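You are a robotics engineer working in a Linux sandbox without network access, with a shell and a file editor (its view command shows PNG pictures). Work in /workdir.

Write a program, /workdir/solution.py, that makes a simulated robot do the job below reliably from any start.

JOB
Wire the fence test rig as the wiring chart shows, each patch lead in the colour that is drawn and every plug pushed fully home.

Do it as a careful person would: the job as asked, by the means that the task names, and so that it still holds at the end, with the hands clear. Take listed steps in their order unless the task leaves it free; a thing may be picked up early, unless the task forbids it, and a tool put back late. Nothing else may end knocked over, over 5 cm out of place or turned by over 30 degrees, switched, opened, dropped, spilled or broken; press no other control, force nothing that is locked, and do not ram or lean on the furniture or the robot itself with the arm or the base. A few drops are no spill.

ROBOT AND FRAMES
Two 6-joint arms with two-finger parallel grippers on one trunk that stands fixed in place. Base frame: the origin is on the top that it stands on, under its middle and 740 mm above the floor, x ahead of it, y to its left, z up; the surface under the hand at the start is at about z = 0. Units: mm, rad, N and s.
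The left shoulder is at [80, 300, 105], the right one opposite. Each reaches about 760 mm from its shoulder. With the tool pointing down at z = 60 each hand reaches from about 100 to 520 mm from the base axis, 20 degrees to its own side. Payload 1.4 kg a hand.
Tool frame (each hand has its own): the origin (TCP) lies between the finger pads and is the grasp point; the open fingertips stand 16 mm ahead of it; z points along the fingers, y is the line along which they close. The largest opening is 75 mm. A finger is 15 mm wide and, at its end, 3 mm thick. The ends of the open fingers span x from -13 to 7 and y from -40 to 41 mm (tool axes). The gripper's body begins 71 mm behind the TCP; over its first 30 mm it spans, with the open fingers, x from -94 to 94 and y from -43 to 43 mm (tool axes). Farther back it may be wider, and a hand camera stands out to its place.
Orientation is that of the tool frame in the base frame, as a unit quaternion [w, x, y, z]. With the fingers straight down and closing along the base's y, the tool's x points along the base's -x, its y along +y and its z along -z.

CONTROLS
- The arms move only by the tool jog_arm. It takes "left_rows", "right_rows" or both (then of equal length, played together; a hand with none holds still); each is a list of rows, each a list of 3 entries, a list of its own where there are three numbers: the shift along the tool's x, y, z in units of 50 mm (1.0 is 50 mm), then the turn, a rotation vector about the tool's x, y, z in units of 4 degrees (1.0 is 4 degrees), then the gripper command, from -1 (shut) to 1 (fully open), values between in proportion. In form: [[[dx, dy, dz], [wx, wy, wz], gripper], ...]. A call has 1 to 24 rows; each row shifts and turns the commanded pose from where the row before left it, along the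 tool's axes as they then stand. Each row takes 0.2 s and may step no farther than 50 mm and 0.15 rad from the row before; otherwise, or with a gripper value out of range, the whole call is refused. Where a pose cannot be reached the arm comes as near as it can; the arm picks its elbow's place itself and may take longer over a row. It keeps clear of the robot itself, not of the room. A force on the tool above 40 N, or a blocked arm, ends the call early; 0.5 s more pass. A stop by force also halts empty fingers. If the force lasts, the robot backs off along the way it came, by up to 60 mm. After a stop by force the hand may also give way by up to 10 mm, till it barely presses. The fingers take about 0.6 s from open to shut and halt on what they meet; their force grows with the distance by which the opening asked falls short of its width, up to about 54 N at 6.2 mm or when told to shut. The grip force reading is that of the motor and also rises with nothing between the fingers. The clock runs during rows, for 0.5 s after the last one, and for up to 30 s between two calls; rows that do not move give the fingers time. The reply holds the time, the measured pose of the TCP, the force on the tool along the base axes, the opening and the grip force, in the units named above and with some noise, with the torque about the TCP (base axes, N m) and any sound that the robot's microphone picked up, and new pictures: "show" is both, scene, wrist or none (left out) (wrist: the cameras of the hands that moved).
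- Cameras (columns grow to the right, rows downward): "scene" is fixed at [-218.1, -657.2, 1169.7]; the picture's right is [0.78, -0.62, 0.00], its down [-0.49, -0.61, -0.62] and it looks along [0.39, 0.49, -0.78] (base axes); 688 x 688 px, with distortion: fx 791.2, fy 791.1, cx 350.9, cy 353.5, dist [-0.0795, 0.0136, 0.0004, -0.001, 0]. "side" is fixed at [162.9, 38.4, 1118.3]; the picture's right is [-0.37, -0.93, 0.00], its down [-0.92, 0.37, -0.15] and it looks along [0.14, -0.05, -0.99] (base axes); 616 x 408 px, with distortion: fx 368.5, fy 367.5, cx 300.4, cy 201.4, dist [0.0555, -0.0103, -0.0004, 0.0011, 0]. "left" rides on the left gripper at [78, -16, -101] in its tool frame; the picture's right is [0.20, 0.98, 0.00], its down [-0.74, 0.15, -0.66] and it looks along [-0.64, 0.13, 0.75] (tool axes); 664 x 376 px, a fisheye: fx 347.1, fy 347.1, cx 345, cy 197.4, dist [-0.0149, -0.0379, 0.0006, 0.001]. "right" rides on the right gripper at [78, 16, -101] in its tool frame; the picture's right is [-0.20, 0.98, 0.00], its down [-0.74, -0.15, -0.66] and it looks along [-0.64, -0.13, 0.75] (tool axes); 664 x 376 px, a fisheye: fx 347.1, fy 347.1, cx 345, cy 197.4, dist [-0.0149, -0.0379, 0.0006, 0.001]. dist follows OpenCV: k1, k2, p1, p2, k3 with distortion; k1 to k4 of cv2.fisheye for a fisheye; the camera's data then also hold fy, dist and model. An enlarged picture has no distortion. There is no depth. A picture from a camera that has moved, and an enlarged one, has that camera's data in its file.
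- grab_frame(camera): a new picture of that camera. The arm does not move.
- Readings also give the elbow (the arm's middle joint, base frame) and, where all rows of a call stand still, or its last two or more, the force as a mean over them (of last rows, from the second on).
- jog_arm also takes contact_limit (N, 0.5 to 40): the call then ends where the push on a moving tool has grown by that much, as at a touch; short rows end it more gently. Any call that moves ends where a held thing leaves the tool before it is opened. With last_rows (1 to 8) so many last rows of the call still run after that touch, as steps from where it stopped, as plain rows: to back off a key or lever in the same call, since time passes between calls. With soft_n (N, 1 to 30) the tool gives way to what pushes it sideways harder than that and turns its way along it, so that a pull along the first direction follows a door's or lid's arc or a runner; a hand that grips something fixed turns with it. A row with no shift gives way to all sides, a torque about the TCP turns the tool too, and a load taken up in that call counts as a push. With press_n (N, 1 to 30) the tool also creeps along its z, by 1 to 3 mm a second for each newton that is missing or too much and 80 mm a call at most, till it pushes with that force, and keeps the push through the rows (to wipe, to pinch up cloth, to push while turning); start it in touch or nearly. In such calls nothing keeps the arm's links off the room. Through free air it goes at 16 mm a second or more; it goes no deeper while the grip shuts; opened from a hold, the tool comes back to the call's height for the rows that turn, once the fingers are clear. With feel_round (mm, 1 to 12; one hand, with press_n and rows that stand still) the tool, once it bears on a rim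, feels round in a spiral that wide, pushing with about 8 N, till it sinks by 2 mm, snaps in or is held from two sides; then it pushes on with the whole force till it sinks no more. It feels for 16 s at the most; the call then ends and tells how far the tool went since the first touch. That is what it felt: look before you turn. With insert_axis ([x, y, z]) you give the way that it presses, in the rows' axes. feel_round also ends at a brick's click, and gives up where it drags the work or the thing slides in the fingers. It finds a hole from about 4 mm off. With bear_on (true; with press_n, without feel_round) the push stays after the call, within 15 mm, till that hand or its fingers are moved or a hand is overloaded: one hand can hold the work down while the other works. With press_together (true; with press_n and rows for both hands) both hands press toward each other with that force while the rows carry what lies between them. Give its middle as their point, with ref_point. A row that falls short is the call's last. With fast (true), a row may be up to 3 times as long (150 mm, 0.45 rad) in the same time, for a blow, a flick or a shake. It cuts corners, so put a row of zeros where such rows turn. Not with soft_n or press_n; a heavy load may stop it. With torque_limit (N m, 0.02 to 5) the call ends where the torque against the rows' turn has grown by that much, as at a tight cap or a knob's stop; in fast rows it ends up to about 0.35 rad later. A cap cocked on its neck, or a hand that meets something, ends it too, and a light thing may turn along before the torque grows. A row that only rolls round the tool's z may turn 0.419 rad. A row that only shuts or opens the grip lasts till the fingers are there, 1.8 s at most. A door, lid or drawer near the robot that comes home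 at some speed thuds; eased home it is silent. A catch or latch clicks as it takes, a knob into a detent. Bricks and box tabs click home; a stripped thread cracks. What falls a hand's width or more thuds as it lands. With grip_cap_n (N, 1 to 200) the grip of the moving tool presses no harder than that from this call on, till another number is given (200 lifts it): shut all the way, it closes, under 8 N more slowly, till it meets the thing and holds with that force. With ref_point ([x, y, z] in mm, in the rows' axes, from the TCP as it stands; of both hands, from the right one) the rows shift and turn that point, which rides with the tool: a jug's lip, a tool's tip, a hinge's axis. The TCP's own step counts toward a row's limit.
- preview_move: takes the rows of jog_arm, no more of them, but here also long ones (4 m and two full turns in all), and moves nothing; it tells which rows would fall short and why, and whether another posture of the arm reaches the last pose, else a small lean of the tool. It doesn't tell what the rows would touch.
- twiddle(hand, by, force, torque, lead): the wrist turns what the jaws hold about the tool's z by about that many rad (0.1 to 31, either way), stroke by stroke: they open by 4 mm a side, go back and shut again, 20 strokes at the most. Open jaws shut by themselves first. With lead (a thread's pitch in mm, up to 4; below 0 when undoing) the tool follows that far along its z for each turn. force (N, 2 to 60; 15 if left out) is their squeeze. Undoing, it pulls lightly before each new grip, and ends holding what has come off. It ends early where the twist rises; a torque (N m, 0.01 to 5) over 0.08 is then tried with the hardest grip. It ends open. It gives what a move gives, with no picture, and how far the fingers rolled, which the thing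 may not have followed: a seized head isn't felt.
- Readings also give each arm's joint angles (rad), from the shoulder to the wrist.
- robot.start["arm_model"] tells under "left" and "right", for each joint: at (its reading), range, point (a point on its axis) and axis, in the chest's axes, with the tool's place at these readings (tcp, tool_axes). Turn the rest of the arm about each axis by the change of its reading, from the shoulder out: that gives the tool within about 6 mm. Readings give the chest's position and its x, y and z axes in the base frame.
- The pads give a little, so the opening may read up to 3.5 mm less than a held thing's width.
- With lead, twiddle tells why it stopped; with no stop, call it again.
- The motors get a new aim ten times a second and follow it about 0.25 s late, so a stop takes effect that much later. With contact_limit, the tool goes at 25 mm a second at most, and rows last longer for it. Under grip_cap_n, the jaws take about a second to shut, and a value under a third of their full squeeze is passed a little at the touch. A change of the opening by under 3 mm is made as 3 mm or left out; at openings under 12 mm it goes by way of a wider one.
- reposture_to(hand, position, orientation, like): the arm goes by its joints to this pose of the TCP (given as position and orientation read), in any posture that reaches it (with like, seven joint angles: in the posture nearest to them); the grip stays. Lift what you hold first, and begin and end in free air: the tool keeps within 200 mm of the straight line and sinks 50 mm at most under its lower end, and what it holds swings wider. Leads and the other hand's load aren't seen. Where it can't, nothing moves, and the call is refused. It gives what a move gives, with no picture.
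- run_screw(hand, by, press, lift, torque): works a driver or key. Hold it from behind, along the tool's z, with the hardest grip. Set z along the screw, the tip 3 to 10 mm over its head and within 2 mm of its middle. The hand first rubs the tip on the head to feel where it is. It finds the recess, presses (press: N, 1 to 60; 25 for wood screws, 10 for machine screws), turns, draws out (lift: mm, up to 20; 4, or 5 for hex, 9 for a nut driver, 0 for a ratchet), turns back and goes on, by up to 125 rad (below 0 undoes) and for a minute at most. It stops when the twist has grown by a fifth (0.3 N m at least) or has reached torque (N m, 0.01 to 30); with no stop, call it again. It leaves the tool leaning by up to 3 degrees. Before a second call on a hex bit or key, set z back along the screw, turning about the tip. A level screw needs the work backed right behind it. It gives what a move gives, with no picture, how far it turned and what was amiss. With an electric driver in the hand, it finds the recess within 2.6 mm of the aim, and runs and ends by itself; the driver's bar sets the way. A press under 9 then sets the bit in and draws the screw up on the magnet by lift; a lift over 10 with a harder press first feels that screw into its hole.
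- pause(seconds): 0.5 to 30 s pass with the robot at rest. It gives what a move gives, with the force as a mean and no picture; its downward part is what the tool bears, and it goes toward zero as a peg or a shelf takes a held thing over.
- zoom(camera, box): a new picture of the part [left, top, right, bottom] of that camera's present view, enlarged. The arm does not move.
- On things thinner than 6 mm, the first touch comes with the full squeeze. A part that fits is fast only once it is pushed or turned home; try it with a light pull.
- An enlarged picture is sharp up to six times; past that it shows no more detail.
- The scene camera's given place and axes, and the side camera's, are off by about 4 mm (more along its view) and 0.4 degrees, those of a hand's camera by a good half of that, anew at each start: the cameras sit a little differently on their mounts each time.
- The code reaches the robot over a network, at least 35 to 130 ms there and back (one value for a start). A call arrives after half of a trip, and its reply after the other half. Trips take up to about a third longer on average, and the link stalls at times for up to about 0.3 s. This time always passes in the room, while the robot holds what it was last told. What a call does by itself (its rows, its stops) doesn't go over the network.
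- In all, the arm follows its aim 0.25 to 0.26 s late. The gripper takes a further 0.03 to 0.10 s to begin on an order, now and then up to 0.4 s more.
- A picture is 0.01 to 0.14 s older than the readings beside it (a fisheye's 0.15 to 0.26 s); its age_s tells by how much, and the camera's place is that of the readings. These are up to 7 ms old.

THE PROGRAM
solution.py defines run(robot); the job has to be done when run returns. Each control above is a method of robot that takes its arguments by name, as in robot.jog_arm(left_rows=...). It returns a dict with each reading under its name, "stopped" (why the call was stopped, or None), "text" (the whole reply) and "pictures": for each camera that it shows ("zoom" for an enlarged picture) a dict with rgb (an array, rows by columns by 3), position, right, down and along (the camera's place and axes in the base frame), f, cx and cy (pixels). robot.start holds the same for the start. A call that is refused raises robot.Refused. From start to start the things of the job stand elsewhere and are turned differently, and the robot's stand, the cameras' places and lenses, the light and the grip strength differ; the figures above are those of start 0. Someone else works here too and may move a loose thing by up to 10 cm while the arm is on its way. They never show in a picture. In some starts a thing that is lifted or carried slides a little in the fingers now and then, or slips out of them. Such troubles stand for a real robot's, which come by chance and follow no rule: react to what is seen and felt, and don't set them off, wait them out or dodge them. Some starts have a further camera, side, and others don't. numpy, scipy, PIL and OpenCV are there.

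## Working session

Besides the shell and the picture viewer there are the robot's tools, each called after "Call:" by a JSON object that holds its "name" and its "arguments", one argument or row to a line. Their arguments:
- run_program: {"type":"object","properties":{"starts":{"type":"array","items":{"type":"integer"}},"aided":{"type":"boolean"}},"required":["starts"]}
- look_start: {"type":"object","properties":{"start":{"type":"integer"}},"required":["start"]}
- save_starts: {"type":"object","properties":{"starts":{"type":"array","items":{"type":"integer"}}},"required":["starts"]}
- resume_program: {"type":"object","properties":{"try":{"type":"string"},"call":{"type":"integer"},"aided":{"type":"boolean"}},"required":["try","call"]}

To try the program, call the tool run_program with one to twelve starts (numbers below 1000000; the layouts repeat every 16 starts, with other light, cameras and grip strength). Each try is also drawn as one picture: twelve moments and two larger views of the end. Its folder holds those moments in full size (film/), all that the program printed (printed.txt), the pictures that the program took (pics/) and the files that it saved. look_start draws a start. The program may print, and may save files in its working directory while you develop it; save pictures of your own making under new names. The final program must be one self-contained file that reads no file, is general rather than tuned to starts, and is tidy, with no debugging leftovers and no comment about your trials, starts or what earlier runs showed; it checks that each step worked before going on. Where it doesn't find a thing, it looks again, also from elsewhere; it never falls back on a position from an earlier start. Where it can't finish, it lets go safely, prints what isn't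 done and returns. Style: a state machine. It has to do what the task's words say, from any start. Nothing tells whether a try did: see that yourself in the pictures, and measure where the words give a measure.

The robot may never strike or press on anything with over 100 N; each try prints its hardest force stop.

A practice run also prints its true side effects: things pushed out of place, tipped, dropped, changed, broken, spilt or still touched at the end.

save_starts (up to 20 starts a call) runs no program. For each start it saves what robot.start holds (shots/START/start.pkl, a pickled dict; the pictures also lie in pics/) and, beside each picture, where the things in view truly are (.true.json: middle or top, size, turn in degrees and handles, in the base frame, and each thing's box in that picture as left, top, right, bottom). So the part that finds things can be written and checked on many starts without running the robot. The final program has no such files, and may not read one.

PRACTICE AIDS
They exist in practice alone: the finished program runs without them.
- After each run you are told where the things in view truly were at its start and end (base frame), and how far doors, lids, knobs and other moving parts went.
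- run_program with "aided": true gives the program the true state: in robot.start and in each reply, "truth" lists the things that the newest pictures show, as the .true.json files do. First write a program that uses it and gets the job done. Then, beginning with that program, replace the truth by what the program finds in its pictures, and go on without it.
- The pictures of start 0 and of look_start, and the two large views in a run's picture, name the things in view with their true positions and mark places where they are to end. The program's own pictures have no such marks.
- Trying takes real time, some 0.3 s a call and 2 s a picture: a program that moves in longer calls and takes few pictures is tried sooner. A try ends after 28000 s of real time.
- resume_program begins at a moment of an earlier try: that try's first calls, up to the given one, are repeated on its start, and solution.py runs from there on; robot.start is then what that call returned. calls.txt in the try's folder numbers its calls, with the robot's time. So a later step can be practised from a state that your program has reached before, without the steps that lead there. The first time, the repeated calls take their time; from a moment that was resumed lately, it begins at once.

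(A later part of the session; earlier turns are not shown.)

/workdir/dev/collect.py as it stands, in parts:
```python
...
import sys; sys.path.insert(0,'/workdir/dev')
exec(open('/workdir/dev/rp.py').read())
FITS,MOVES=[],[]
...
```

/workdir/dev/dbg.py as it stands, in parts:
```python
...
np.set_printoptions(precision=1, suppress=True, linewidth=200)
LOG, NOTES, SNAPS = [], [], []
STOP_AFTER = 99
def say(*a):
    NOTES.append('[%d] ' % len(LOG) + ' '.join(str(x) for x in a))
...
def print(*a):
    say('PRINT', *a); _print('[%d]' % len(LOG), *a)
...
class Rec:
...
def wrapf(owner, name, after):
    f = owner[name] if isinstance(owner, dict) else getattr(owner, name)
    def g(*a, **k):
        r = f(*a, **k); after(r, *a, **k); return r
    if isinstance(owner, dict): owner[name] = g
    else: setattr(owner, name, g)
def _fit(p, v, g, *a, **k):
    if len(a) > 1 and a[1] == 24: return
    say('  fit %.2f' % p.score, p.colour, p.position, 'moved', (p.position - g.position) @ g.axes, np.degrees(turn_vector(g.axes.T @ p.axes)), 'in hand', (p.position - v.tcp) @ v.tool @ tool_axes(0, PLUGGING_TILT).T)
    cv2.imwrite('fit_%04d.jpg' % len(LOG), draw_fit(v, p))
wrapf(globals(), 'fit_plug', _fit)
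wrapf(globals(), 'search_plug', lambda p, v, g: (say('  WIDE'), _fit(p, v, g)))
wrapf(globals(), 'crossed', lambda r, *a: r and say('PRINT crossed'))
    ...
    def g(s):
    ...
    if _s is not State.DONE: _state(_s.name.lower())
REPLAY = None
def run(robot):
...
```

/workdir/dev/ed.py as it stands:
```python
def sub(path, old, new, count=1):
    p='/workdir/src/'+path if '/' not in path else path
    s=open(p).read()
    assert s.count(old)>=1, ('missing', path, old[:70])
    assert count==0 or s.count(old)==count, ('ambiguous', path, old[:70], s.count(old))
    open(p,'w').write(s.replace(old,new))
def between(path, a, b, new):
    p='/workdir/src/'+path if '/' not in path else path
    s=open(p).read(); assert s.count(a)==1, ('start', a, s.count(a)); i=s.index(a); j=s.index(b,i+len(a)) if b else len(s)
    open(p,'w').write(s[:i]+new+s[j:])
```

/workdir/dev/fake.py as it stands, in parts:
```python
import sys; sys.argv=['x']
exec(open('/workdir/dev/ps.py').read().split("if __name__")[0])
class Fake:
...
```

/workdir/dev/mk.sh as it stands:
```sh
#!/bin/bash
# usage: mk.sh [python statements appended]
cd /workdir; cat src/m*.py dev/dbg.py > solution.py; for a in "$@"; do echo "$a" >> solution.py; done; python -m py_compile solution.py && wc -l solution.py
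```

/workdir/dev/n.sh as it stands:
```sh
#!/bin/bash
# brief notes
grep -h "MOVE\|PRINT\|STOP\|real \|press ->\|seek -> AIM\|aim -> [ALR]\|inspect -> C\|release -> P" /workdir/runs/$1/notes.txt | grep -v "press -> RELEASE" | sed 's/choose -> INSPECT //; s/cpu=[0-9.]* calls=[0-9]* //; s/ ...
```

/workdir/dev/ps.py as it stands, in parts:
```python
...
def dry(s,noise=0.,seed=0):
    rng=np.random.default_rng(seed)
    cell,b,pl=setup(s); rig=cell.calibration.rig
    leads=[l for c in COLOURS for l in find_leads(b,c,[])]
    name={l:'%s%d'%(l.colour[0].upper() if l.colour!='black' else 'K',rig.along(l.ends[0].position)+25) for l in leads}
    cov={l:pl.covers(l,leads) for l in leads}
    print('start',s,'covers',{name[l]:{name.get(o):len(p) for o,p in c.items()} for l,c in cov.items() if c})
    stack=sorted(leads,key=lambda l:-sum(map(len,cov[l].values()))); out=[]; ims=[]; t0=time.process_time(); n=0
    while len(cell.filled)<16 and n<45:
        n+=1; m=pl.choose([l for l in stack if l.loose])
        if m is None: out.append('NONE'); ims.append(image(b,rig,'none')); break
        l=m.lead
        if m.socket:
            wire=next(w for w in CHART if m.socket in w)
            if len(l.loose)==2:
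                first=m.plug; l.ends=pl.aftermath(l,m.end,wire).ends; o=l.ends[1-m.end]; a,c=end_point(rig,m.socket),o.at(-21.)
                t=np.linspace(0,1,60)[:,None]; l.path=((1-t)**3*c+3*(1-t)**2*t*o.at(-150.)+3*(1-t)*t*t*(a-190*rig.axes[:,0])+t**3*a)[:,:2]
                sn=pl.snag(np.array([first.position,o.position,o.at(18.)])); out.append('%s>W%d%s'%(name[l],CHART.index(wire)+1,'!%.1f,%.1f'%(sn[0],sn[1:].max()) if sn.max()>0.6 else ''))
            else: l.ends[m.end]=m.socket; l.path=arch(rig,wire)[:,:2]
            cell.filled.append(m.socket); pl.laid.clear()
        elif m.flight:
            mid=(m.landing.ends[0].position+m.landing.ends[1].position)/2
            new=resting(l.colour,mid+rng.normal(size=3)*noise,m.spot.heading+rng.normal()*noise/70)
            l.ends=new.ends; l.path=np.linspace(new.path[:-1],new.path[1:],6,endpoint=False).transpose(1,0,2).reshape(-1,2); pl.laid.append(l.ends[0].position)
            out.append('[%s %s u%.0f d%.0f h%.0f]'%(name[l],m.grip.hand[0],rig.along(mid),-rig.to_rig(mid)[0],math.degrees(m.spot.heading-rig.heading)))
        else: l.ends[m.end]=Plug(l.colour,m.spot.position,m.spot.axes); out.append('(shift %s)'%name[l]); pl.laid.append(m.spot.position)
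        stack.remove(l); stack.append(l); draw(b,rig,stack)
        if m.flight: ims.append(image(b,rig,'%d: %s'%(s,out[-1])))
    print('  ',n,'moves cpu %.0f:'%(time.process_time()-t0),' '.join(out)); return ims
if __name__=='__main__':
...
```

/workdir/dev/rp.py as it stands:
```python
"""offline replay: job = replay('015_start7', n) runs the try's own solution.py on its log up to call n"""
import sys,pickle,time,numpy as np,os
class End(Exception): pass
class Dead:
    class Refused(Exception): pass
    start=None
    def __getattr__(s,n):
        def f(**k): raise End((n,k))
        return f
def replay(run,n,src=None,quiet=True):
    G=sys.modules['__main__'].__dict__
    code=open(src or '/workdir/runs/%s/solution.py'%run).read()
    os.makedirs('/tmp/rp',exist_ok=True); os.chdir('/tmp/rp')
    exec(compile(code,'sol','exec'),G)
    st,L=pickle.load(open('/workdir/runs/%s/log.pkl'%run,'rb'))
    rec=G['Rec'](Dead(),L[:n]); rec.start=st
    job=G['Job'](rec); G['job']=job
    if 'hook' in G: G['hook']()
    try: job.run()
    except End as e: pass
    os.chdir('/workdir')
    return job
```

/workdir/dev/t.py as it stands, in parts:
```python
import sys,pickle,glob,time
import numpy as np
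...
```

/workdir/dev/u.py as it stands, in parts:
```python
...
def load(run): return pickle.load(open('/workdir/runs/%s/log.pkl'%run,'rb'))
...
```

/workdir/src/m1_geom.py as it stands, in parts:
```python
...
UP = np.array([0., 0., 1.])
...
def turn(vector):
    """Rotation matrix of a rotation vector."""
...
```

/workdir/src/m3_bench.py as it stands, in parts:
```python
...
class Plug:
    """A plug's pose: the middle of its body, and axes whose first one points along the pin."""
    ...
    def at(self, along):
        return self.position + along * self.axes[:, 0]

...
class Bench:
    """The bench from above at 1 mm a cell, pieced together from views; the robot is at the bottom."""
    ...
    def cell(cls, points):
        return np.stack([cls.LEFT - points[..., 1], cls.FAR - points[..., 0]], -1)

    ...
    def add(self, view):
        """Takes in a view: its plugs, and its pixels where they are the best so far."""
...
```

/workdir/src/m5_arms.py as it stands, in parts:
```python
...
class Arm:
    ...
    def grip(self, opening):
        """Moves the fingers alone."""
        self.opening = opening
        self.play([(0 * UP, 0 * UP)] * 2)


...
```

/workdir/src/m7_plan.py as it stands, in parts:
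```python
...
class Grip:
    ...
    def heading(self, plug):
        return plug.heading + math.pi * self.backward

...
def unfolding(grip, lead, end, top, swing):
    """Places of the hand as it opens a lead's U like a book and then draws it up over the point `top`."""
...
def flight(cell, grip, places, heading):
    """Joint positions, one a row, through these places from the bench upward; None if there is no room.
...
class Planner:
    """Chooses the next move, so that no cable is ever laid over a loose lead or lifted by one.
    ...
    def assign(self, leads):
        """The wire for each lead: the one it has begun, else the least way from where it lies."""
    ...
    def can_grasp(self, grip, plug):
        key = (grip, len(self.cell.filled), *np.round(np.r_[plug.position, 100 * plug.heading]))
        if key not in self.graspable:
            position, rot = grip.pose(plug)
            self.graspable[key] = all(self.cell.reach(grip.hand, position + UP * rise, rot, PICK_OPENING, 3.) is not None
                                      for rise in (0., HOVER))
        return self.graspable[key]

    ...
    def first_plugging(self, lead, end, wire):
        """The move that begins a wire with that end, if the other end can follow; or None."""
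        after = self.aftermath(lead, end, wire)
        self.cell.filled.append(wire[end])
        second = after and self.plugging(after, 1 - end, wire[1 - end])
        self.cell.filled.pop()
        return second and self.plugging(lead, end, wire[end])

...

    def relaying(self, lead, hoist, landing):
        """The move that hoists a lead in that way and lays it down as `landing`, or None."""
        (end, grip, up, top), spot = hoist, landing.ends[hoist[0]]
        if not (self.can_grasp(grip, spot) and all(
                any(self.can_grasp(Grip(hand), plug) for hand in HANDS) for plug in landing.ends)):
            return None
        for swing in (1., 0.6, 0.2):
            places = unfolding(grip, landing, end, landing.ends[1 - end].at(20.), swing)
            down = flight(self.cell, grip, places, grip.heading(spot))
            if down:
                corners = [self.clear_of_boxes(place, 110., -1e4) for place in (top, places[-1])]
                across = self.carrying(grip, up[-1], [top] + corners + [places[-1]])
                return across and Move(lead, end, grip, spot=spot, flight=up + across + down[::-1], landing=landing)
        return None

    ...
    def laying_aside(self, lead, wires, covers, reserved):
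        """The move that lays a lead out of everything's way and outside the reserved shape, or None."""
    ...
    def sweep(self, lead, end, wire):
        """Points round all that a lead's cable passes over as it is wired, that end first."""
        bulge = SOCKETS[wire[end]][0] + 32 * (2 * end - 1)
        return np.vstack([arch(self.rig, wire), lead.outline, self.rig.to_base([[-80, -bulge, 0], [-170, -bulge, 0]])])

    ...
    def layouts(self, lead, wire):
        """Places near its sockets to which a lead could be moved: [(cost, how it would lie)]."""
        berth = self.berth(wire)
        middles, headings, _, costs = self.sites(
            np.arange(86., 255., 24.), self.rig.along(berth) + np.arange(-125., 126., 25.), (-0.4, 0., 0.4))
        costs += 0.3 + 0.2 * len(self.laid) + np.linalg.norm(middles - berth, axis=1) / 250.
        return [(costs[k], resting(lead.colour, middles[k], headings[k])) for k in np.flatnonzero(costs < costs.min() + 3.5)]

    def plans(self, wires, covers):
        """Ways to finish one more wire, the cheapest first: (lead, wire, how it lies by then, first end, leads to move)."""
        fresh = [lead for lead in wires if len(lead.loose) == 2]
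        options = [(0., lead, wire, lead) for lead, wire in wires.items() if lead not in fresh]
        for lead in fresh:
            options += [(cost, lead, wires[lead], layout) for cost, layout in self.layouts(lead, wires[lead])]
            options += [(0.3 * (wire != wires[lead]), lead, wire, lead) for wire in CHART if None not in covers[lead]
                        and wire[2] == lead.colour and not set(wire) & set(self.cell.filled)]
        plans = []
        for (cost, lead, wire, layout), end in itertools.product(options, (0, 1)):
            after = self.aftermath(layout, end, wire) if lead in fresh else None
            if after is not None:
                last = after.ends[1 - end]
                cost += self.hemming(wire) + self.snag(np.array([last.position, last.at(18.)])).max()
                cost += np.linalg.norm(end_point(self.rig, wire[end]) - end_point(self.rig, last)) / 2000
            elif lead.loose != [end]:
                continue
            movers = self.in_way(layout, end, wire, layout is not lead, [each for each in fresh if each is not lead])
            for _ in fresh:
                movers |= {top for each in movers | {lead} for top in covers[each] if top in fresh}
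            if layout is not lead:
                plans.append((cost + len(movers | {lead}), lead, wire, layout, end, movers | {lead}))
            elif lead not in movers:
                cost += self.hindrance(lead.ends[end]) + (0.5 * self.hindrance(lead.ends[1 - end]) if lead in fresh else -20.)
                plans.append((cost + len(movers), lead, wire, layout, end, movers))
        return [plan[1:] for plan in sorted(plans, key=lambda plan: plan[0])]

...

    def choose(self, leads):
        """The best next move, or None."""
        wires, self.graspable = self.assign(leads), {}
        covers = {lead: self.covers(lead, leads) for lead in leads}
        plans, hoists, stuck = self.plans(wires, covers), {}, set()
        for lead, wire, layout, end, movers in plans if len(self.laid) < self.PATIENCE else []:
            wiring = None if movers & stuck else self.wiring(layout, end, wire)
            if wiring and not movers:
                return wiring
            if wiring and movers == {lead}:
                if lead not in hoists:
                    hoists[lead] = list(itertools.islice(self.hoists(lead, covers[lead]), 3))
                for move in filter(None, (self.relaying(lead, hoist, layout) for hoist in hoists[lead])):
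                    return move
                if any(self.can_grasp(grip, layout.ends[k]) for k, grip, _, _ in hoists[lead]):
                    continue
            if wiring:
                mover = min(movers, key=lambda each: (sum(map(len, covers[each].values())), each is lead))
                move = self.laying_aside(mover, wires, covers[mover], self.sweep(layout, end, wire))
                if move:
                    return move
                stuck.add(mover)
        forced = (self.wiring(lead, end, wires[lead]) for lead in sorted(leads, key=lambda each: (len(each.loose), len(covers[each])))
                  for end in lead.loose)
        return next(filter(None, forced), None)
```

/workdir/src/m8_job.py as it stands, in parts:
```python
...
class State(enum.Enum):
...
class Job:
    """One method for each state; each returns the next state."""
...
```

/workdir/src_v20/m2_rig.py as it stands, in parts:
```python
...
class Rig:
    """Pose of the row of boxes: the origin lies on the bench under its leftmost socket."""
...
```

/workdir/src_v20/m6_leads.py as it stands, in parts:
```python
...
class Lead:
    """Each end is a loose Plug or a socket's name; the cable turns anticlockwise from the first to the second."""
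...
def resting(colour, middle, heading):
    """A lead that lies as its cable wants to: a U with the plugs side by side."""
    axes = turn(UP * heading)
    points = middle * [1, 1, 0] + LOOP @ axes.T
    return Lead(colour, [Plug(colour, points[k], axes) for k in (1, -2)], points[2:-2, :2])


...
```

```bash
cd /workdir && cat > /tmp/e2.py <<'EOF'
exec(open('/workdir/dev/ed.py').read())
P='m7_plan.py'
sub(P,'''    def relaying(self, lead, hoist, landing):
        """The move that hoists a lead in that way and lays it down as `landing`, or None."""''','''    def relaying(self, lead, hoist, landing, safe=False):
        """The move that hoists a lead in that way and lays it down as `landing` (if safe, by a wide fold), or None."""''')
sub(P,'''        for swing in (1., 0.6, 0.2):
            places = unfolding(grip, landing''','''        for swing in (1., 0.6) if safe else (1., 0.6, 0.2):
            places = unfolding(grip, landing''')
sub(P,'''        costs += 0.3 + 0.2 * len(self.laid) + np.linalg.norm(middles - berth, axis=1) / 250.
''','''        costs += 0.3 + 0.2 * len(self.laid) + np.linalg.norm(middles - berth, axis=1) / 250.
        costs += sum(0.4 * (np.linalg.norm((middles - place)[:, :2], axis=1) < 50) for place in self.laid)
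''')
sub(P,'''        """Ways to finish one more wire, the cheapest first: (lead, wire, how it lies by then, first end, leads to move)."""''',
'''        """Ways to finish one more wire, the cheapest first.

        Each is (lead, wire, how it lies by then, first end, leads to move, whether the landing has to be a safe one).
        """''')
sub(P,'''                plans.append((cost + len(movers | {lead}), lead, wire, layout, end, movers | {lead}))
''','''                plans += [(cost + len(movers | {lead}) + RISK * (not safe), lead, wire, layout, end, movers | {lead}, safe)
                          for safe in (True, False)]
''')
sub(P,"plans.append((cost + len(movers), lead, wire, layout, end, movers))","plans.append((cost + len(movers), lead, wire, layout, end, movers, False))")
between(P,'''    def choose(self, leads):''',None,'''    def forgiving(self, layout, wire):
        """Whether a lead can still be wired if one of its plugs lands a little off this layout."""
        for k, (ahead, inward) in itertools.product((0, 1), JIG):
            plug, ends = layout.ends[k], list(layout.ends)
            ends[k] = Plug(plug.colour, plug.position + plug.axes @ [ahead, inward * (2 * k - 1), 0.], plug.axes)
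            if not any(self.first_plugging(Lead(layout.colour, ends), end, wire) for end in (0, 1)):
                return False
        return True

    def by_plan(self, wires, covers):
        """The first move of the best plan that can be carried out, or None."""
        hoists, stuck = {}, set()
        for lead, wire, layout, end, movers, safe in self.plans(wires, covers):
            wiring = None if movers & stuck else self.wiring(layout, end, wire)
            if not wiring or safe and not self.forgiving(layout, wire):
                continue
            if not movers:
                return wiring
            if movers == {lead}:
                if lead not in hoists:
                    hoists[lead] = list(itertools.islice(self.hoists(lead, covers[lead]), 3))
                for move in filter(None, (self.relaying(lead, hoist, layout, safe) for hoist in hoists[lead])):
                    return move
                if any(self.can_grasp(grip, layout.ends[k]) for k, grip, _, _ in hoists[lead]):
                    continue
            mover = min(movers, key=lambda each: (sum(map(len, covers[each].values())), each is lead))
            move = self.laying_aside(mover, wires, covers[mover], self.sweep(layout, end, wire))
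            if move:
                return move
            stuck.add(mover)
        return None

    def by_force(self, wires, covers):
        """Any move that wires a lead as it lies, whatever is in its way; or None."""
        leads = sorted(wires, key=lambda lead: (len(lead.loose), len(covers[lead])))
        return next(filter(None, (self.wiring(lead, end, wires[lead]) for lead in leads for end in lead.loose)), None)

    def choose(self, leads):
        """The best next move, or None."""
        wires, self.graspable = self.assign(leads), {}
        covers = {lead: self.covers(lead, leads) for lead in leads}
        first, second = (self.by_plan, self.by_force)[::1 if len(self.laid) < self.PATIENCE else -1]
        return first(wires, covers) or second(wires, covers)
RISK=float(os.environ.get('RISK',1.)); JIG=eval(os.environ.get('JIG','((25.,0.),(-25.,10.))'))
''')
sub('/workdir/dev/ps.py','''            new=resting(l.colour,mid+rng.normal(size=3)*noise,m.spot.heading+rng.normal()*noise/70)
''','''            new=resting(l.colour,mid,m.spot.heading)
            sw=next((s for s in (1.,.6,.2) if flight(cell,m.grip,unfolding(m.grip,new,m.end,new.ends[1-m.end].at(20.),s),m.grip.heading(m.spot))),0)
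            e=m.end; o=1-e; d={e:np.array([3,0,0])+rng.normal(size=3)*[7,4,12],o:np.array([-3,-7,3] if sw>.5 else [40,13,3])+rng.normal(size=3)*[28,15,17]}
            sh={}
            for k in (0,1):
                p=new.ends[k]; x=d[k]*noise; sh[k]=p.axes@[x[0],x[1]*(1-2*k),0]; new.ends[k]=Plug(p.colour,p.position+sh[k],turn(UP*(p.heading+np.radians(x[2])*(1-2*k))))
            t=np.linspace(0,1,len(new.path))[:,None]; new.path=new.path+(1-t)*sh[0][:2]+t*sh[1][:2]
''')
sub('/workdir/dev/ps.py',"pl.laid.append(l.ends[0].position)","pl.laid.append(l.ends[m.end].position)")
sub('/workdir/dev/ps.py',"print('  ',n,'moves cpu %.0f:'%(time.process_time()-t0),' '.join(out)); return ims","print('  ',n,'moves cpu %.0f:'%(time.process_time()-t0),' '.join(out)); dry.n=n; return ims")
EOF
python /tmp/e2.py && sed -i 's/^import sys,pickle,glob,time/import sys,pickle,glob,time,os/' dev/t.py && cat > dev/ps2.py <<'EOF'
import io,contextlib
exec(open('/workdir/dev/ps.py').read().split("if __name__")[0])
ns=[]; t0=time.process_time()
for s in (0,1,2,3,4,5,7,11):
    row=[]
    for seed in range(int(sys.argv[1])):
        f=io.StringIO()
        with contextlib.redirect_stdout(f): dry(s,1.,seed)
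        row.append(dry.n-16 if 'NONE' not in f.getvalue() else -1)
    ns.append(row)
print(os.environ.get('RISK'),os.environ.get('JIG'),ns,'mean %.2f'%np.mean(ns),'cpu %.0f'%(time.process_time()-t0))
EOF
export OMP_NUM_THREADS=1 OPENBLAS_NUM_THREADS=1; (RISK=-0.01 timeout 560 python dev/ps2.py 2 &  RISK=1 timeout 560 python dev/ps2.py 2; wait)
```

```text
(no output)
```

```bash
cd /workdir && export OMP_NUM_THREADS=1 OPENBLAS_NUM_THREADS=1; (RISK=-0.01 timeout 250 python dev/ps.py 1 0 1 &  RISK=1 timeout 250 python dev/ps.py 1 0 1; wait) 2>&1 | cut -c1-700
```

```text
start 0 covers {'K384': {'R287': 21}, 'G692': {'R578': 21}}
   26 moves cpu 44: [K163 r u800 d130 h0] R84>W1 [R578 r u820 d-150 h0] [G692 r u80 d210 h52] Y477>W8 [R287 l u-160 d-170 h0] K384>W6 [R578 r u307 d134 h0] R578>W5 [K163 r u320 d210 h52] [G692 r u736 d110 h0] G692>W7 [K-78 l u120 d86 h0] K-78>W2!1.0,0.0 [R287 l u125 d86 h0] R287>W3!0.2,1.9 [K163 r u309 d158 h-23] K163>W4!1.1,1.2
start 1 covers {}
   23 moves cpu 46: [Y459 r u820 d170 h0] K395>W6 R280>W5 K166>W4 R79>W3 [R590 r u160 d250 h52] G699>W7 [Y459 r u737 d158 h23] Y459>W8 [K-25 l u45 d110 h-23] K-25>W2 [R590 r u340 d210 h26] [R590 l u11 d134 h23] [R590 l u36 d134 h-23] R590>W1!3.0,0.2
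start 0 covers {'K384': {'R287': 21}, 'G692': {'R578': 21}}
   26 moves cpu 44: [K163 r u800 d130 h0] R84>W1 [R578 r u820 d-150 h0] [G692 r u80 d210 h52] Y477>W8 [R287 l u-160 d-170 h0] K384>W6 [R578 r u307 d134 h0] R578>W5 [K163 r u320 d210 h52] [G692 r u736 d134 h0] G692>W7 [K-78 l u120 d86 h0] K-78>W2!1.0,0.0 [R287 l u125 d86 h0] R287>W3!0.2,1.9 [K163 r u309 d158 h-23] K163>W4!1.1,1.2
start 1 covers {}
   25 moves cpu 55: [Y459 r u820 d170 h0] K395>W6 R280>W5 K166>W4 R79>W3 [R590 r u160 d250 h52] G699>W7 [Y459 r u737 d182 h0] Y459>W8 [K-25 l u45 d110 h-23] K-25>W2 [R590 r u340 d210 h26] [R590 l u11 d134 h23] [R590 l u161 d206 h23] [R590 l u11 d134 h23] [R590 l u161 d206 h23] R590>W1!1.6,0.3
```

```bash
cd /workdir && export OMP_NUM_THREADS=1 OPENBLAS_NUM_THREADS=1; mkdir -p /tmp/ps; sed -i "s/^        row.append/        open('\/tmp\/ps\/%s.log'%os.environ.get('TAG'),'a').write(f.getvalue()); row.append/" dev/ps2.py; TAG=a RISK=-0.01 nohup python dev/ps2.py 3 > /tmp/ps/a.out 2>&1 &
cd /workdir; export OMP_NUM_THREADS=1 OPENBLAS_NUM_THREADS=1; TAG=b RISK=1 nohup python dev/ps2.py 3 > /tmp/ps/b.out 2>&1 &
sleep 1; cd /workdir; bash dev/n.sh 020_start1 | tail -22; sed -n '/^\[58[0-9]\]/p;/^\[59[0-9]\]/p' runs/020_start1/notes.txt | cut -c1-200
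```

```text
[361] t=1116 MOVE 14: right yellow end 0 u=722 hd=1 -> ENERGISER FENCE 
[385] t=1181 MOVE 15: right yellow end 1 u=780 hd=-72 -> METER FENCE 
[409] t=1248 MOVE 16: right red end 0 u=145 hd=58 -> None RELAY u=304 d=270 hd=55 tilt 0.7 False
[429] t=1308 MOVE 17: left black end 0 u=-53 hd=35 -> None RELAY u=22 d=144 hd=26 tilt 0.0 False
[448] t=1380 MOVE 18: left black end 1 u=68 hd=14 -> None RELAY u=68 d=124 hd=26 tilt 0.7 False
[465] t=1433 MOVE 19: left black end 1 u=76 hd=-3 -> None RELAY u=68 d=124 hd=26 tilt 0.7 False
[482] t=1487 MOVE 20: left black end 1 u=80 hd=-22 -> None RELAY u=68 d=124 hd=26 tilt 0.7 False
[499] t=1541 MOVE 21: left black end 1 u=67 hd=22 -> None RELAY u=68 d=124 hd=26 tilt 0.7 False
[516] t=1596 MOVE 22: left black end 0 u=0 hd=29 -> SOLAR - 
[538] t=1647 MOVE 23: left black end 1 u=101 hd=-8 -> PV - 
[545] aim -> LAY_DOWN t=1663 tip [-43.5 147.9 -27.5]
[554] t=1686 MOVE 24: left black end 1 u=111 hd=-60 -> PV - 
[569] seek -> AIM t=1726 tip [-11.8   0.9 -12.8]
[573] aim -> AIM t=1731 tip [-5.6  4.1  4.4]
[581] seek -> AIM t=1750 tip [-10.5  -0.7  -5.5]
[598] t=1785 MOVE 25: right red end 0 u=308 hd=52 -> None RELAY u=317 d=221 hd=29 tilt 0.7 False
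[618] t=1843 MOVE 26: left red end 0 u=320 hd=29 -> None RELAY u=-105 d=150 hd=4 tilt 0.7 False
[642] t=1920 MOVE 27: left red end 1 u=-23 hd=-1 -> None RELAY u=34 d=124 hd=26 tilt 0.3 False
[661] t=1972 MOVE 28: left red end 1 u=32 hd=30 -> PV + 
[685] t=2025 MOVE 29: left red end 0 u=-2 hd=75 -> SOLAR + 
[704] PRINT The rig is wired as the chart shows.
[704] real 4449 s
[580]   push (10.0, 10.0, 2) [ 2.2  2.4 -9.8] [-14.38, 2.08, -0.55]
[581]   push (5.0, 0.0, 2) [-10.5  -0.7  -5.5] None
[581] seek -> AIM t=1750 cpu=0.1 calls=4 tip [-10.5  -0.7  -5.5]
[582]   slide err [ 0.1 -0.3 -0.3] [ 0.   0.3 -0.3] tipz 30.1
[584]   settle err [ 0.7 -0.1 -0.1] fric [1.6 4.7 7.6 8.2 3.6 5.6]
[585]   fit 0.73 black [429.9  75.5  36.6] moved [ 3.4 -0.1  0.2] [-0.9 -1.4  0.1] in hand [ 16.    0.5 -12.3]
[585]   ring [ 0.  -0.3  1.5]
[585] aim -> SEEK t=1757 cpu=0.4 calls=4 tip [-5.8 -0.3  0.6]
[588]   push (10.0, 10.0, 2) [5.9 6.7 2.8] [-12.9, 0.71, 0.15]
[588] seek -> PRESS t=1766 cpu=0.1 calls=3 tip [5.9 6.7 2.8]
[589]   push (12.0, 26.0, 4) [17.   6.2  0.5] None
[589] press -> RELEASE t=1770 cpu=0.0 calls=1 
[590]   grip 24.0 23.6 0.0
[591]   fit 0.34 black [452.7  80.9  36.7] moved [ 0.3 -1.7 -1.6] [ 5.4 -0.7 -1. ] in hand [ 17.2  -1.1 -12.2]
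[592]   slide err [ 0.7 -0.3  0.1] [-0.2  0.3  0.2] tipz 61.0
[592] release -> SURVEY t=1773 cpu=0.6 calls=3 
[598] survey -> CHOOSE t=1785 cpu=2.7 calls=6 
[598] choose -> INSPECT t=1785 cpu=3.7 calls=0 MOVE 25: right red end 0 u=308 hd=52 -> None RELAY u=317 d=221 hd=29 tilt 0.7 False
```

```bash
cd /workdir && cat > /tmp/e3.py <<'EOF'
exec(open('/workdir/dev/ed.py').read())
D='/workdir/dev/dbg.py'
sub(D,'''LOG, NOTES, SNAPS = [], [], []
''','''class Stream:
    n = 0; f = None
    def __len__(s): return s.n
    def append(s, x):
        s.n += 1
        if s.f: pickle.dump(x, s.f); s.f.flush()
class Notes(list):
    f = None
    def append(s, x):
        list.append(s, x)
        if s.f: s.f.write(x + '\\n'); s.f.flush()
LOG, NOTES = Stream(), Notes()
def read_log(run):
    path = '/workdir/runs/%s/log' % run
    if os.path.exists(path + '.pkl'): return pickle.load(open(path + '.pkl', 'rb'))
    out, f = [], open(path + '.stream', 'rb')
    try:
        while True: out.append(pickle.load(f))
    except (EOFError, pickle.UnpicklingError): return out[0], out[1:]
''')
between(D,'REPLAY = None',None,'''REPLAY = RESUME = None
def resumed(rec, robot, name, state, unfill=()):
    d = pickle.load(open('/workdir/dev/state_%s.pkl' % name, 'rb')); rec.start = d['start']; job = Job(rec); cal = job.calibration
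    job.cell.reply = robot.start; cal.values[:] = cal.prior[:] = d['values']; cal.SPREAD = cal.SPREAD * 0.01; cal.rig = Rig(*cal.values[-3:])
    job.cell.filled += [n for n in d['filled'] if n not in unfill]
    for h, a in job.cell.arms.items(): a.aim, a.friction, a.lean, a.opening, a.parked = d['arms'][h]
    job.bench = Bench(cal, job.cell.filled); job.planner = Planner(job.cell, job.bench); job.posts = d['posts']
    return job, State[state]
def run(robot):
    t0 = time.time(); replay = []; start = robot.start
    if REPLAY:
        old = read_log(REPLAY[0]); start = old[0]; replay = old[1][:REPLAY[1]]; del old
    rec = Rec(robot, replay); rec.start = start
    LOG.f, NOTES.f = open('log.stream', 'wb'), open('notes.txt', 'w'); pickle.dump(start, LOG.f)
    try:
        job, state = resumed(rec, robot, *RESUME) if RESUME else (Job(rec), State.CALIBRATE)
        job.run(state)
    except Exception:
        print(traceback.format_exc()[-1500:])
    finally:
        import resource
        say('real %.0f s, cpu %.0f s, %d MB' % (time.time() - t0, time.process_time(), resource.getrusage(0).ru_maxrss / 1000))
        LOG.f.close(); NOTES.f.close()
''')
sub('/workdir/dev/rp.py',"st,L=pickle.load(open('/workdir/runs/%s/log.pkl'%run,'rb'))","st,L=G['read_log'](run) if 'read_log' in G else pickle.load(open('/workdir/runs/%s/log.pkl'%run,'rb'))")
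sub(D,'''wrapf(globals(), 'search_plug',''','''wrapf(globals(), 'fit_held', lambda p, v, g: _fit(p, v, g) if p.score < 0.78 or np.linalg.norm(p.position - g.position) > 5 else None)
wrapf(Planner, 'hooked', lambda r, *a: r and say('  hooked'))
wrapf(globals(), 'search_plug',''')
sub(D,"if len(a) > 1 and a[1] == 24: return","if len(a) > 1 and a[1] in (24, 200): return")
EOF
python /tmp/e3.py; cat > dev/mkstate.py <<'EOF'
import sys; sys.path.insert(0,'/workdir/dev')
exec(open('/workdir/dev/rp.py').read())
run_,n_=sys.argv[1],int(sys.argv[2]); job=replay(run_,n_)
pickle.dump(dict(start=job.cell.robot.start,values=job.calibration.values,filled=list(job.cell.filled),posts=job.posts,
  arms={h:(a.aim,a.friction,a.lean,a.opening,a.parked) for h,a in job.cell.arms.items()}),open('/workdir/dev/state_%s_%d.pkl'%(run_,n_),'wb'))
sys.stderr.write(str(job.cell.filled)+str([(a.aim-a.joints).round(3) for a in job.cell.arms.values()])+'\n')
EOF
cat dev/pics.py; grep -n "^ *59[0-9]\|^ *58[89]" runs/020_start1/calls.txt | cut -c1-150; head -3 runs/020_start1/calls.txt | cut -c1-200;  tail -2 runs/020_start1/calls.txt | cut -c1-200
```

```text
"""pics.py RUN a b ncols width : the pictures in the log between two calls"""
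import sys,pickle,cv2,numpy as np
st,L=pickle.load(open('/workdir/runs/%s/log.pkl'%sys.argv[1],'rb')); a,b,n,w=map(int,sys.argv[2:6]); ims=[]
for k,(name,kw,rep) in enumerate(L):
    if a<=k+1<=b:
        for c,p in rep['pictures'].items():
            im=cv2.imdecode(np.frombuffer(p['rgb'],np.uint8),1)[::-1,::-1,::-1]; h=w*2//3; s=min(w/im.shape[1],h/im.shape[0]); im=cv2.resize(im,None,fx=s,fy=s,interpolation=cv2.INTER_AREA)
            o=np.zeros((h,w,3),np.uint8); o[:im.shape[0],:im.shape[1]]=im[:h,:w]; cv2.putText(o,'%d %s'%(k+1,c),(5,20),0,0.6,(0,255,255),2); ims.append(o)
while len(ims)%n: ims.append(ims[0]*0)
cv2.imwrite('/workdir/v/b.jpg',np.vstack([np.hstack(ims[i:i+n]) for i in range(0,len(ims),n)]),[cv2.IMWRITE_JPEG_QUALITY,90]); print(len(ims))
588:588 1766.3 s jog_arm
589:589 1769.5 s jog_arm
590:590 1770.8 s jog_arm
591:591 1771.0 s zoom
592:592 1772.9 s jog_arm
593:593 1777.0 s jog_arm
594:594 1777.2 s grab_frame
595:595 1780.7 s jog_arm
596:596 1781.0 s grab_frame
597:597 1784.7 s jog_arm
598:598 1785.1 s grab_frame
599:599 1793.2 s jog_arm
1 2.7 s jog_arm
2 5.6 s jog_arm
3 5.7 s grab_frame
703 2067.1 s jog_arm
704 2070.8 s jog_arm
```

```bash
cd /workdir && export OMP_NUM_THREADS=1 OPENBLAS_NUM_THREADS=1; timeout 570 python dev/mkstate.py 020_start1 592 2>&1 | tail -2 | cut -c1-600; cat /tmp/ps/*.out; grep -c moves /tmp/ps/*.log
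```

```text
['OUT -', 'ENERGISER -', 'ENERGISER +', 'OUT +', 'BAT -', 'BATTERY -', 'BAT +', 'BATTERY +', 'ENERGISER EARTH', 'METER EARTH', 'ENERGISER FENCE', 'METER FENCE', 'SOLAR -', 'PV -'][array([-0.1,  0. , -0.6,  1.3, -0.5,  0.1]), array([ 0.,  0.,  0., -0., -0.,  0.])]
/tmp/ps/a.log:4
/tmp/ps/b.log:4
```

```bash
cd /workdir && sed -i "s/a.aim, a.friction, a.lean, a.opening, a.parked = d\['arms'\]\[h\]/a.aim, a.friction, a.lean, a.opening, a.parked = (a.joints,) + d['arms'][h][1:]/" dev/dbg.py && sed -i '1i import os' src/m7_plan.py && bash dev/mk.sh "RESUME=('020_start1_592','CHECK')" && python - <<'EOF'
import subprocess
print(subprocess.run('python -m pyflakes solution.py',shell=True,capture_output=True,text=True,cwd='/workdir'))
EOF
```

```text
2451 solution.py
CompletedProcess(args='python -m pyflakes solution.py', returncode=1, stdout='', stderr='
python3.13: No module named pyflakes\n')
```

Call:
{"name": "resume_program", "arguments": {
  "try": "020_start1",
  "call": 592
}}

```text
start 1: the program ran to its end; ended at 2189 s after 190 calls; force stops 0; side effects: none; picture: runs/021_start1/film.png
truly, at the start (base frame, mm): red patch lead middle [321.0, 219.0, 3.0]; red plug middle [425.0, 256.0, 7.0], turned -84.0 degrees; red plug middle [430.0, 207.0, 7.0], turned -79.0 degrees; black patch lead middle [228.0, 287.0, 3.0]; black plug middle [307.0, 365.0, 7.0], turned -59.0 degrees; black plug middle [333.0, 322.0, 7.0], turned -59.0 degrees; red patch lead middle [283.0, 15.0, 3.0]; red plug middle [385.0, 57.0, 7.0], turned -81.0 degrees; red plug middle [393.0, 8.0, 7.0], turned -81.0 degrees; black patch lead middle [275.0, 145.0, 3.0]; black plug middle [382.0, 170.0, 7.0], turned -89.0 degrees; black plug middle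 [383.0, 120.0, 7.0], turned -91.0 degrees; red patch lead middle [311.0, -309.0, 3.0]; red plug middle [407.0, -255.0, 7.0], turned -74.0 degrees; red plug middle [421.0, -303.0, 7.0], turned -74.0 degrees; black patch lead middle [287.0, -84.0, 3.0]
truly, at the end (base frame, mm): red patch lead middle [366.0, 110.0, 17.0]; red plug middle [464.0, 202.0, 35.0], turned -90.0 degrees; red plug middle [464.0, 22.0, 35.0], turned -90.0 degrees; black patch lead middle [373.0, 169.0, 19.0]; black plug middle [464.0, 278.0, 35.0], turned -90.0 degrees; black plug middle [464.0, 56.0, 35.0], turned -90.0 degrees; red patch lead middle [361.0, -120.0, 20.0]; red plug middle [464.0, -46.0, 35.0], turned -90.0 degrees; red plug middle [464.0, -193.0, 35.0], turned -90.0 degrees; black patch lead middle [366.0, 79.0, 17.0]; black plug middle [464.0, 168.0, 35.0], turned -90.0 degrees; black plug middle [464.0, -12.0, 35.0], turned -90.0 degrees; red patch lead middle [373.0, 200.0, 19.0]; red plug middle [464.0, 312.0, 35.0], turned -90.0 degrees; red plug middle [464.0, 90.0, 35.0], turned -90.0 degrees; black patch lead middle [362.0, -99.0, 18.0]
[6] The plug in PV - has come out
[190] The rig is wired as the chart shows.
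```

```bash
cd /workdir; bash dev/n.sh 021_start1; grep "fit\|hooked" runs/021_start1/notes.txt | cut -c1-130; cat /tmp/ps/*.out; cat dev/tops.py
```

```text
[6] PRINT The plug in PV - has come out
[38] t=1844 MOVE 2: left black end 1 u=244 hd=-23 -> PV - 
[63] t=1891 MOVE 3: right red end 0 u=315 hd=53 -> None RELAY u=317 d=221 hd=29 tilt 0.7 False
[84] t=1950 MOVE 4: left red end 0 u=316 hd=30 -> None RELAY u=-105 d=130 hd=4 tilt 0.7 False
[107] t=2018 MOVE 5: left red end 0 u=-110 hd=1 -> None RELAY u=13 d=124 hd=-19 tilt 0.3 False
[128] t=2073 MOVE 6: left red end 1 u=60 hd=-21 -> PV + 
[153] t=2123 MOVE 7: left red end 0 u=22 hd=66 -> SOLAR + 
[190] PRINT The rig is wired as the chart shows.
[190] real 696 s, cpu 71 s, 259 MB
[2]   fit 0.88 black [436.6 299.8  35.3] moved [-0.3  0.6  0.3] [-1.7 -0.5  0.6] in hand [ 73.5 -14.3 -56.9]
[4]   fit 0.82 red [440.5 222.9  35.6] moved [-1.1 -0.4  0.6] [-9.9 -0.7 -0.4] in hand [ 71.5  16.5 -50.6]
[4]   fit 0.84 black [443.5 189.1  34.9] moved [-0.3 -0.3 -0.1] [-4.4 -2.4 -0.2] in hand [ 72.5 -17.4 -51. ]
[6]   fit 0.36 black [453.1  78.2  35.2] moved [2.5 0.4 0.2] [-6.2 -1.2 -0.9] in hand [ 74.5 -16.2 -50.2]
[8]   fit 0.82 red [452.   42.9  35.7] moved [-0.8 -0.8  0.7] [-2.5 -0.  -0.3] in hand [ 71.5  16.8 -53.2]
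[8]   fit 0.85 black [454.4   9.3  35. ] moved [-0.4 -0.5  0. ] [-0.8 -2.6 -0.4] in hand [ 72.1 -16.9 -54. ]
[11]   fit 0.83 red [457.  -23.1  35.9] moved [0.1 1.  0.9] [-4.2 -0.1  0.3] in hand [ 70.8  19.4 -52.5]
[11]   fit 0.80 black [459.4 -57.   35.4] moved [0.5 1.  0.4] [-1.6 -1.   0.2] in hand [ 71.3 -14.6 -52.7]
[13]   fit 0.85 black [ 464.8 -136.9   35.1] moved [ 0.9 -0.1  0.1] [ 5.6 -3.3 -0.3] in hand [ 72.3  18.7 -49.5]
[13]   fit 0.85 red [ 466.9 -170.9   35.2] moved [ 1.  -0.1  0.2] [ 4.8 -3.2  0.1] in hand [ 72.5 -15.3 -49.5]
[15]   fit 0.87 green [ 468.3 -205.    35.1] moved [ 0.3 -0.2  0.1] [ 0.5 -3.1 -0. ] in hand [ 71.8  16.6 -49.5]
[15]   fit 0.81 yellow [ 470.9 -238.9   35.2] moved [ 0.8 -0.2  0.2] [ 0.4 -1.  -0.1] in hand [ 72.4 -17.4 -49.2]
[17]   fit 0.79 yellow [ 474.8 -315.6   35. ] moved [-0. -0. -0.] [ 4.3 -3.2  0.2] in hand [ 73.1  17.6 -52.4]
[17]   fit 0.84 green [ 477.  -349.6   35.4] moved [ 0.1 -0.   0.4] [13.  -0.7  0.2] in hand [ 73.3 -16.4 -51.9]
[42]   fit 0.89 black [437.4  89.2   8.1] moved [-3.3 -0.8  1.2] [-8.6 -0.5  2.2] in hand [  9.1  -1.1 -33.4]
[45]   hooked
[50]   fit 0.86 black [424.6  76.7  35.1] moved [0.8 0.5 1.7] [-6.4  0.2 -0.5] in hand [ 11.4   0.5 -10.3]
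[56]   fit 0.90 black [450.   77.7  36.6] moved [-1.5 -0.1  0.6] [-0.4  0.6  0.5] in hand [ 9.9  0.5 -9.7]
[68]   fit 0.49 red [193.    6.5  11.1] moved [1.7 4.3 4.2] [-2.1 -1.  -0. ] in hand [ 12.    6.  -32.2]
[68]   fit 0.91 red [194.9   9.4  13.1] moved [5.2 4.5 6.2] [-3.3  0.8 -0.5] in hand [ 15.5   6.2 -30.2]
[71]   hooked
[90]   fit 0.81 red [249.5   4.4  10.5] moved [-2.   0.2  3.6] [-4.4 -2.4 -1.4] in hand [  9.3   2.5 -33.3]
[90]   fit 0.90 red [246.1   1.6  12.5] moved [-6.4 -0.5  5.6] [-4.4  0.7 -0.2] in hand [  5.    1.9 -31.2]
[93]   hooked
[111]   fit 0.80 red [313.  430.9   8.9] moved [-1.7 -5.   2. ] [-2.3 -2.7  0.9] in hand [ 18.3  -5.7 -32.3]
[111]   fit 0.88 red [309.4 430.4  12.3] moved [-5.3 -5.5  5.4] [-3.9  1.1  1.1] in hand [ 13.7  -6.1 -30.3]
[114]   hooked
[132]   fit 0.91 red [323.2 262.8  11. ] moved [ 2.6 -1.8  4.1] [-1.3  0.1  0.4] in hand [ 14.7  -2.1 -31. ]
[135]   hooked
[140]   fit 0.82 red [421.6 110.4  36.8] moved [-0.6  0.3  0.9] [-3.8 -0.3 -0.3] in hand [11.1  0.3 -9.7]
[146]   fit 0.90 red [448.4 112.3  36.1] moved [-0.3  0.1  0.2] [ 0.3 -0.1 -0.1] in hand [10.8  0.5 -9.5]
[157]   fit 0.89 red [337.8 302.7  10.2] moved [-3.   1.9  3.3] [-9.1 -0.4 -0. ] in hand [  7.8   3.2 -33.5]
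[160]   hooked
[165]   fit 0.83 red [407.9 331.1  35.6] moved [-0.6  0.6  0.8] [-12.5  -0.7  -0.2] in hand [ 11.    0.6 -10.4]
[171]   fit 0.89 red [434.9 334.   36.5] moved [ 1.1 -0.5  0.8] [-1.8 -0.3 -0.5] in hand [12.1  0.3 -9.4]
[174]   fit 0.86 red [434.7 332.6  35.2] moved [ 0.3 -0.1  0.2] [-13.8  -2.   -1. ] in hand [ 71.6  16.7 -51.1]
[174]   fit 0.87 black [436.4 298.4  35.4] moved [-0.  -0.3  0.4] [-2.  -0.6  0.5] in hand [ 71.2 -17.6 -51. ]
[176]   fit 0.80 red [440.8 223.   35.6] moved [-0.3  0.2  0.6] [-10.1  -0.9  -0.3] in hand [ 70.9  17.1 -50.5]
[176]   fit 0.85 black [443.3 189.1  35.5] moved [0.1 0.2 0.5] [-5.1 -0.4  0.3] in hand [ 71.3 -16.9 -50.5]
[178]   fit 0.81 red [447.6 111.2  35.6] moved [-0.4  0.2  0.6] [-3.7 -0.2 -0.2] in hand [ 71.6  17.3 -52.8]
[178]   fit 0.86 black [449.9  77.4  35.3] moved [-0.2  0.3  0.3] [-7.6 -0.5  0.2] in hand [ 72.  -16.6 -53.1]
[180]   fit 0.86 red [451.6  42.5  35.5] moved [-0.7 -0.7  0.5] [-2.4  0.  -0.4] in hand [ 70.7  17.  -52.5]
[180]   fit 0.85 black [453.9   8.9  35. ] moved [-0.4 -0.3  0. ] [-1.9 -0.2 -0.5] in hand [ 71.3 -16.7 -52.9]
[183]   fit 0.81 red [457.3 -23.2  35.4] moved [1.  1.4 0.4] [-4.5 -2.5  0.2] in hand [ 74.1  19.4 -53.5]
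[183]   fit 0.78 black [459.4 -57.1  35.4] moved [1.  1.5 0.4] [-1.3 -1.   0.2] in hand [ 74.2 -14.6 -53.4]
[185]   fit 0.85 black [ 464.4 -137.    35.4] moved [1.1 0.4 0.4] [ 5.9 -1.3 -0.3] in hand [ 73.2  17.7 -46.8]
[185]   fit 0.87 red [ 466.5 -170.8   35.5] moved [1.1 0.5 0.5] [ 4.3 -0.9 -0.2] in hand [ 73.2 -16.2 -46.8]
[187]   fit 0.88 green [ 468.5 -205.3   35.1] moved [ 1.  -0.   0.1] [-0.1 -3.2  0. ] in hand [ 73.2  17.  -47.2]
[187]   fit 0.87 yellow [ 470.7 -239.1   35.3] moved [1.1 0.1 0.3] [ 0.4 -1.   0. ] in hand [ 73.4 -16.9 -46.8]
[189]   fit 0.80 yellow [ 475.  -315.7   35.1] moved [0.6 0.4 0.1] [ 3.  -3.5  0.3] in hand [ 74.2  18.5 -50.8]
[189]   fit 0.84 green [ 477.1 -349.7   35.5] moved [0.7 0.3 0.5] [13.3 -0.8  0.2] in hand [ 74.3 -15.6 -50.4]
-0.01 None [[10, 11, 10], [9, 7, 8], [9, 8, 9], [11, 10, 10], [6, 6, 5], [7, 6, 6], [9, 11, 9], [5, 6, 7]] mean 8.12 cpu 1451
1 None [[10, 11, 10], [7, 7, 8], [10, 8, 10], [11, 10, 11], [6, 6, 6], [5, 7, 8], [10, 10, 10], [5, 5, 7]] mean 8.25 cpu 1473
import sys,glob,cv2,numpy as np
run=sys.argv[1]; a,b=int(sys.argv[2]),int(sys.argv[3]); x0,x1=(int(sys.argv[4]),int(sys.argv[5])) if len(sys.argv)>4 else (0,1408)
r0,r1=(int(sys.argv[6]),int(sys.argv[7])) if len(sys.argv)>6 else (180,672)
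sc=float(sys.argv[8]) if len(sys.argv)>8 else 0.64
fs=[f for f in sorted(glob.glob('/workdir/runs/%s/top_*.jpg'%run)) if f[-8:-4].isdigit() and a<=int(f[-8:-4])<=b]
ims=[]
for f in fs:
    im=cv2.imread(f); t=im[5:28,:190].copy(); im=im[r0:r1,x0:x1].copy(); im[:23,:190]=t; ims.append(cv2.resize(im,None,fx=sc,fy=sc,interpolation=cv2.INTER_AREA))
n=max(1,int(1810//((x1-x0)*sc)))
while len(ims)%n: ims.append(ims[0]*0)
cv2.imwrite('/workdir/v/a.jpg',np.vstack([np.hstack(ims[i:i+n]) for i in range(0,len(ims),n)]),[cv2.IMWRITE_JPEG_QUALITY,90]); print(len(fs))
```

View /workdir/runs/021_start1/film.png

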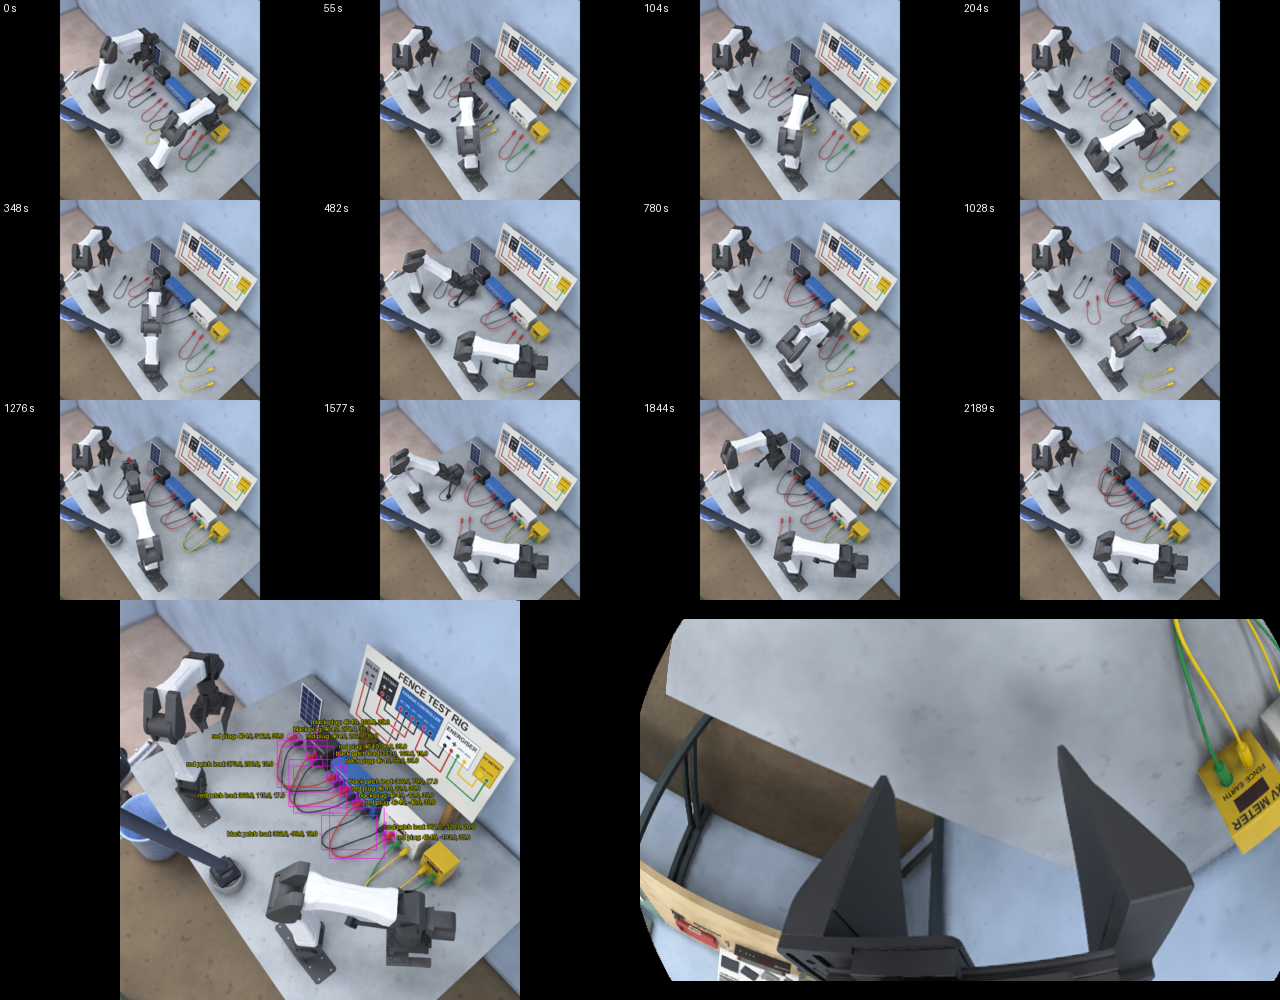

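```bash
cd /workdir && cat > /tmp/e4.py <<'EOF'
exec(open('/workdir/dev/ed.py').read())
P='m7_plan.py'
sub(P,"import os\n","")
sub(P,'''    def relaying(self, lead, hoist, landing, safe=False):
        """The move that hoists a lead in that way and lays it down as `landing` (if safe, by a wide fold), or None."""''','''    def relaying(self, lead, hoist, landing):
        """The move that hoists a lead in that way and lays it down as `landing`, or None."""''')
sub(P,"for swing in (1., 0.6) if safe else (1., 0.6, 0.2):","for swing in (1., 0.6, 0.2):")
sub(P,'''        """Ways to finish one more wire, the cheapest first.

        Each is (lead, wire, how it lies by then, first end, leads to move, whether the landing has to be a safe one).
        """''','''        """Ways to finish one more wire, the cheapest first: (lead, wire, how it lies then, first end, leads to move)."""''')
sub(P,'''                plans += [(cost + len(movers | {lead}) + RISK * (not safe), lead, wire, layout, end, movers | {lead}, safe)
                          for safe in (True, False)]
''','''                plans.append((cost + len(movers | {lead}), lead, wire, layout, end, movers | {lead}))
''')
sub(P,"end, movers, False))","end, movers))")
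between(P,"    def forgiving(","    def by_plan(","")
sub(P,"end, movers, safe in self.plans","end, movers in self.plans")
sub(P,"if not wiring or safe and not self.forgiving(layout, wire):","if not wiring:")
sub(P,"self.relaying(lead, hoist, layout, safe)","self.relaying(lead, hoist, layout)")
between(P,"RISK=float",None,"")
EOF
python /tmp/e4.py; tail -5 src/m7_plan.py; python dev/tops.py 021_start1 0 160 150 850 230 600 0.85
```

```text
        """The best next move, or None."""
        wires, self.graspable = self.assign(leads), {}
        covers = {lead: self.covers(lead, leads) for lead in leads}
        first, second = (self.by_plan, self.by_force)[::1 if len(self.laid) < self.PATIENCE else -1]
        return first(wires, covers) or second(wires, covers)
6
```

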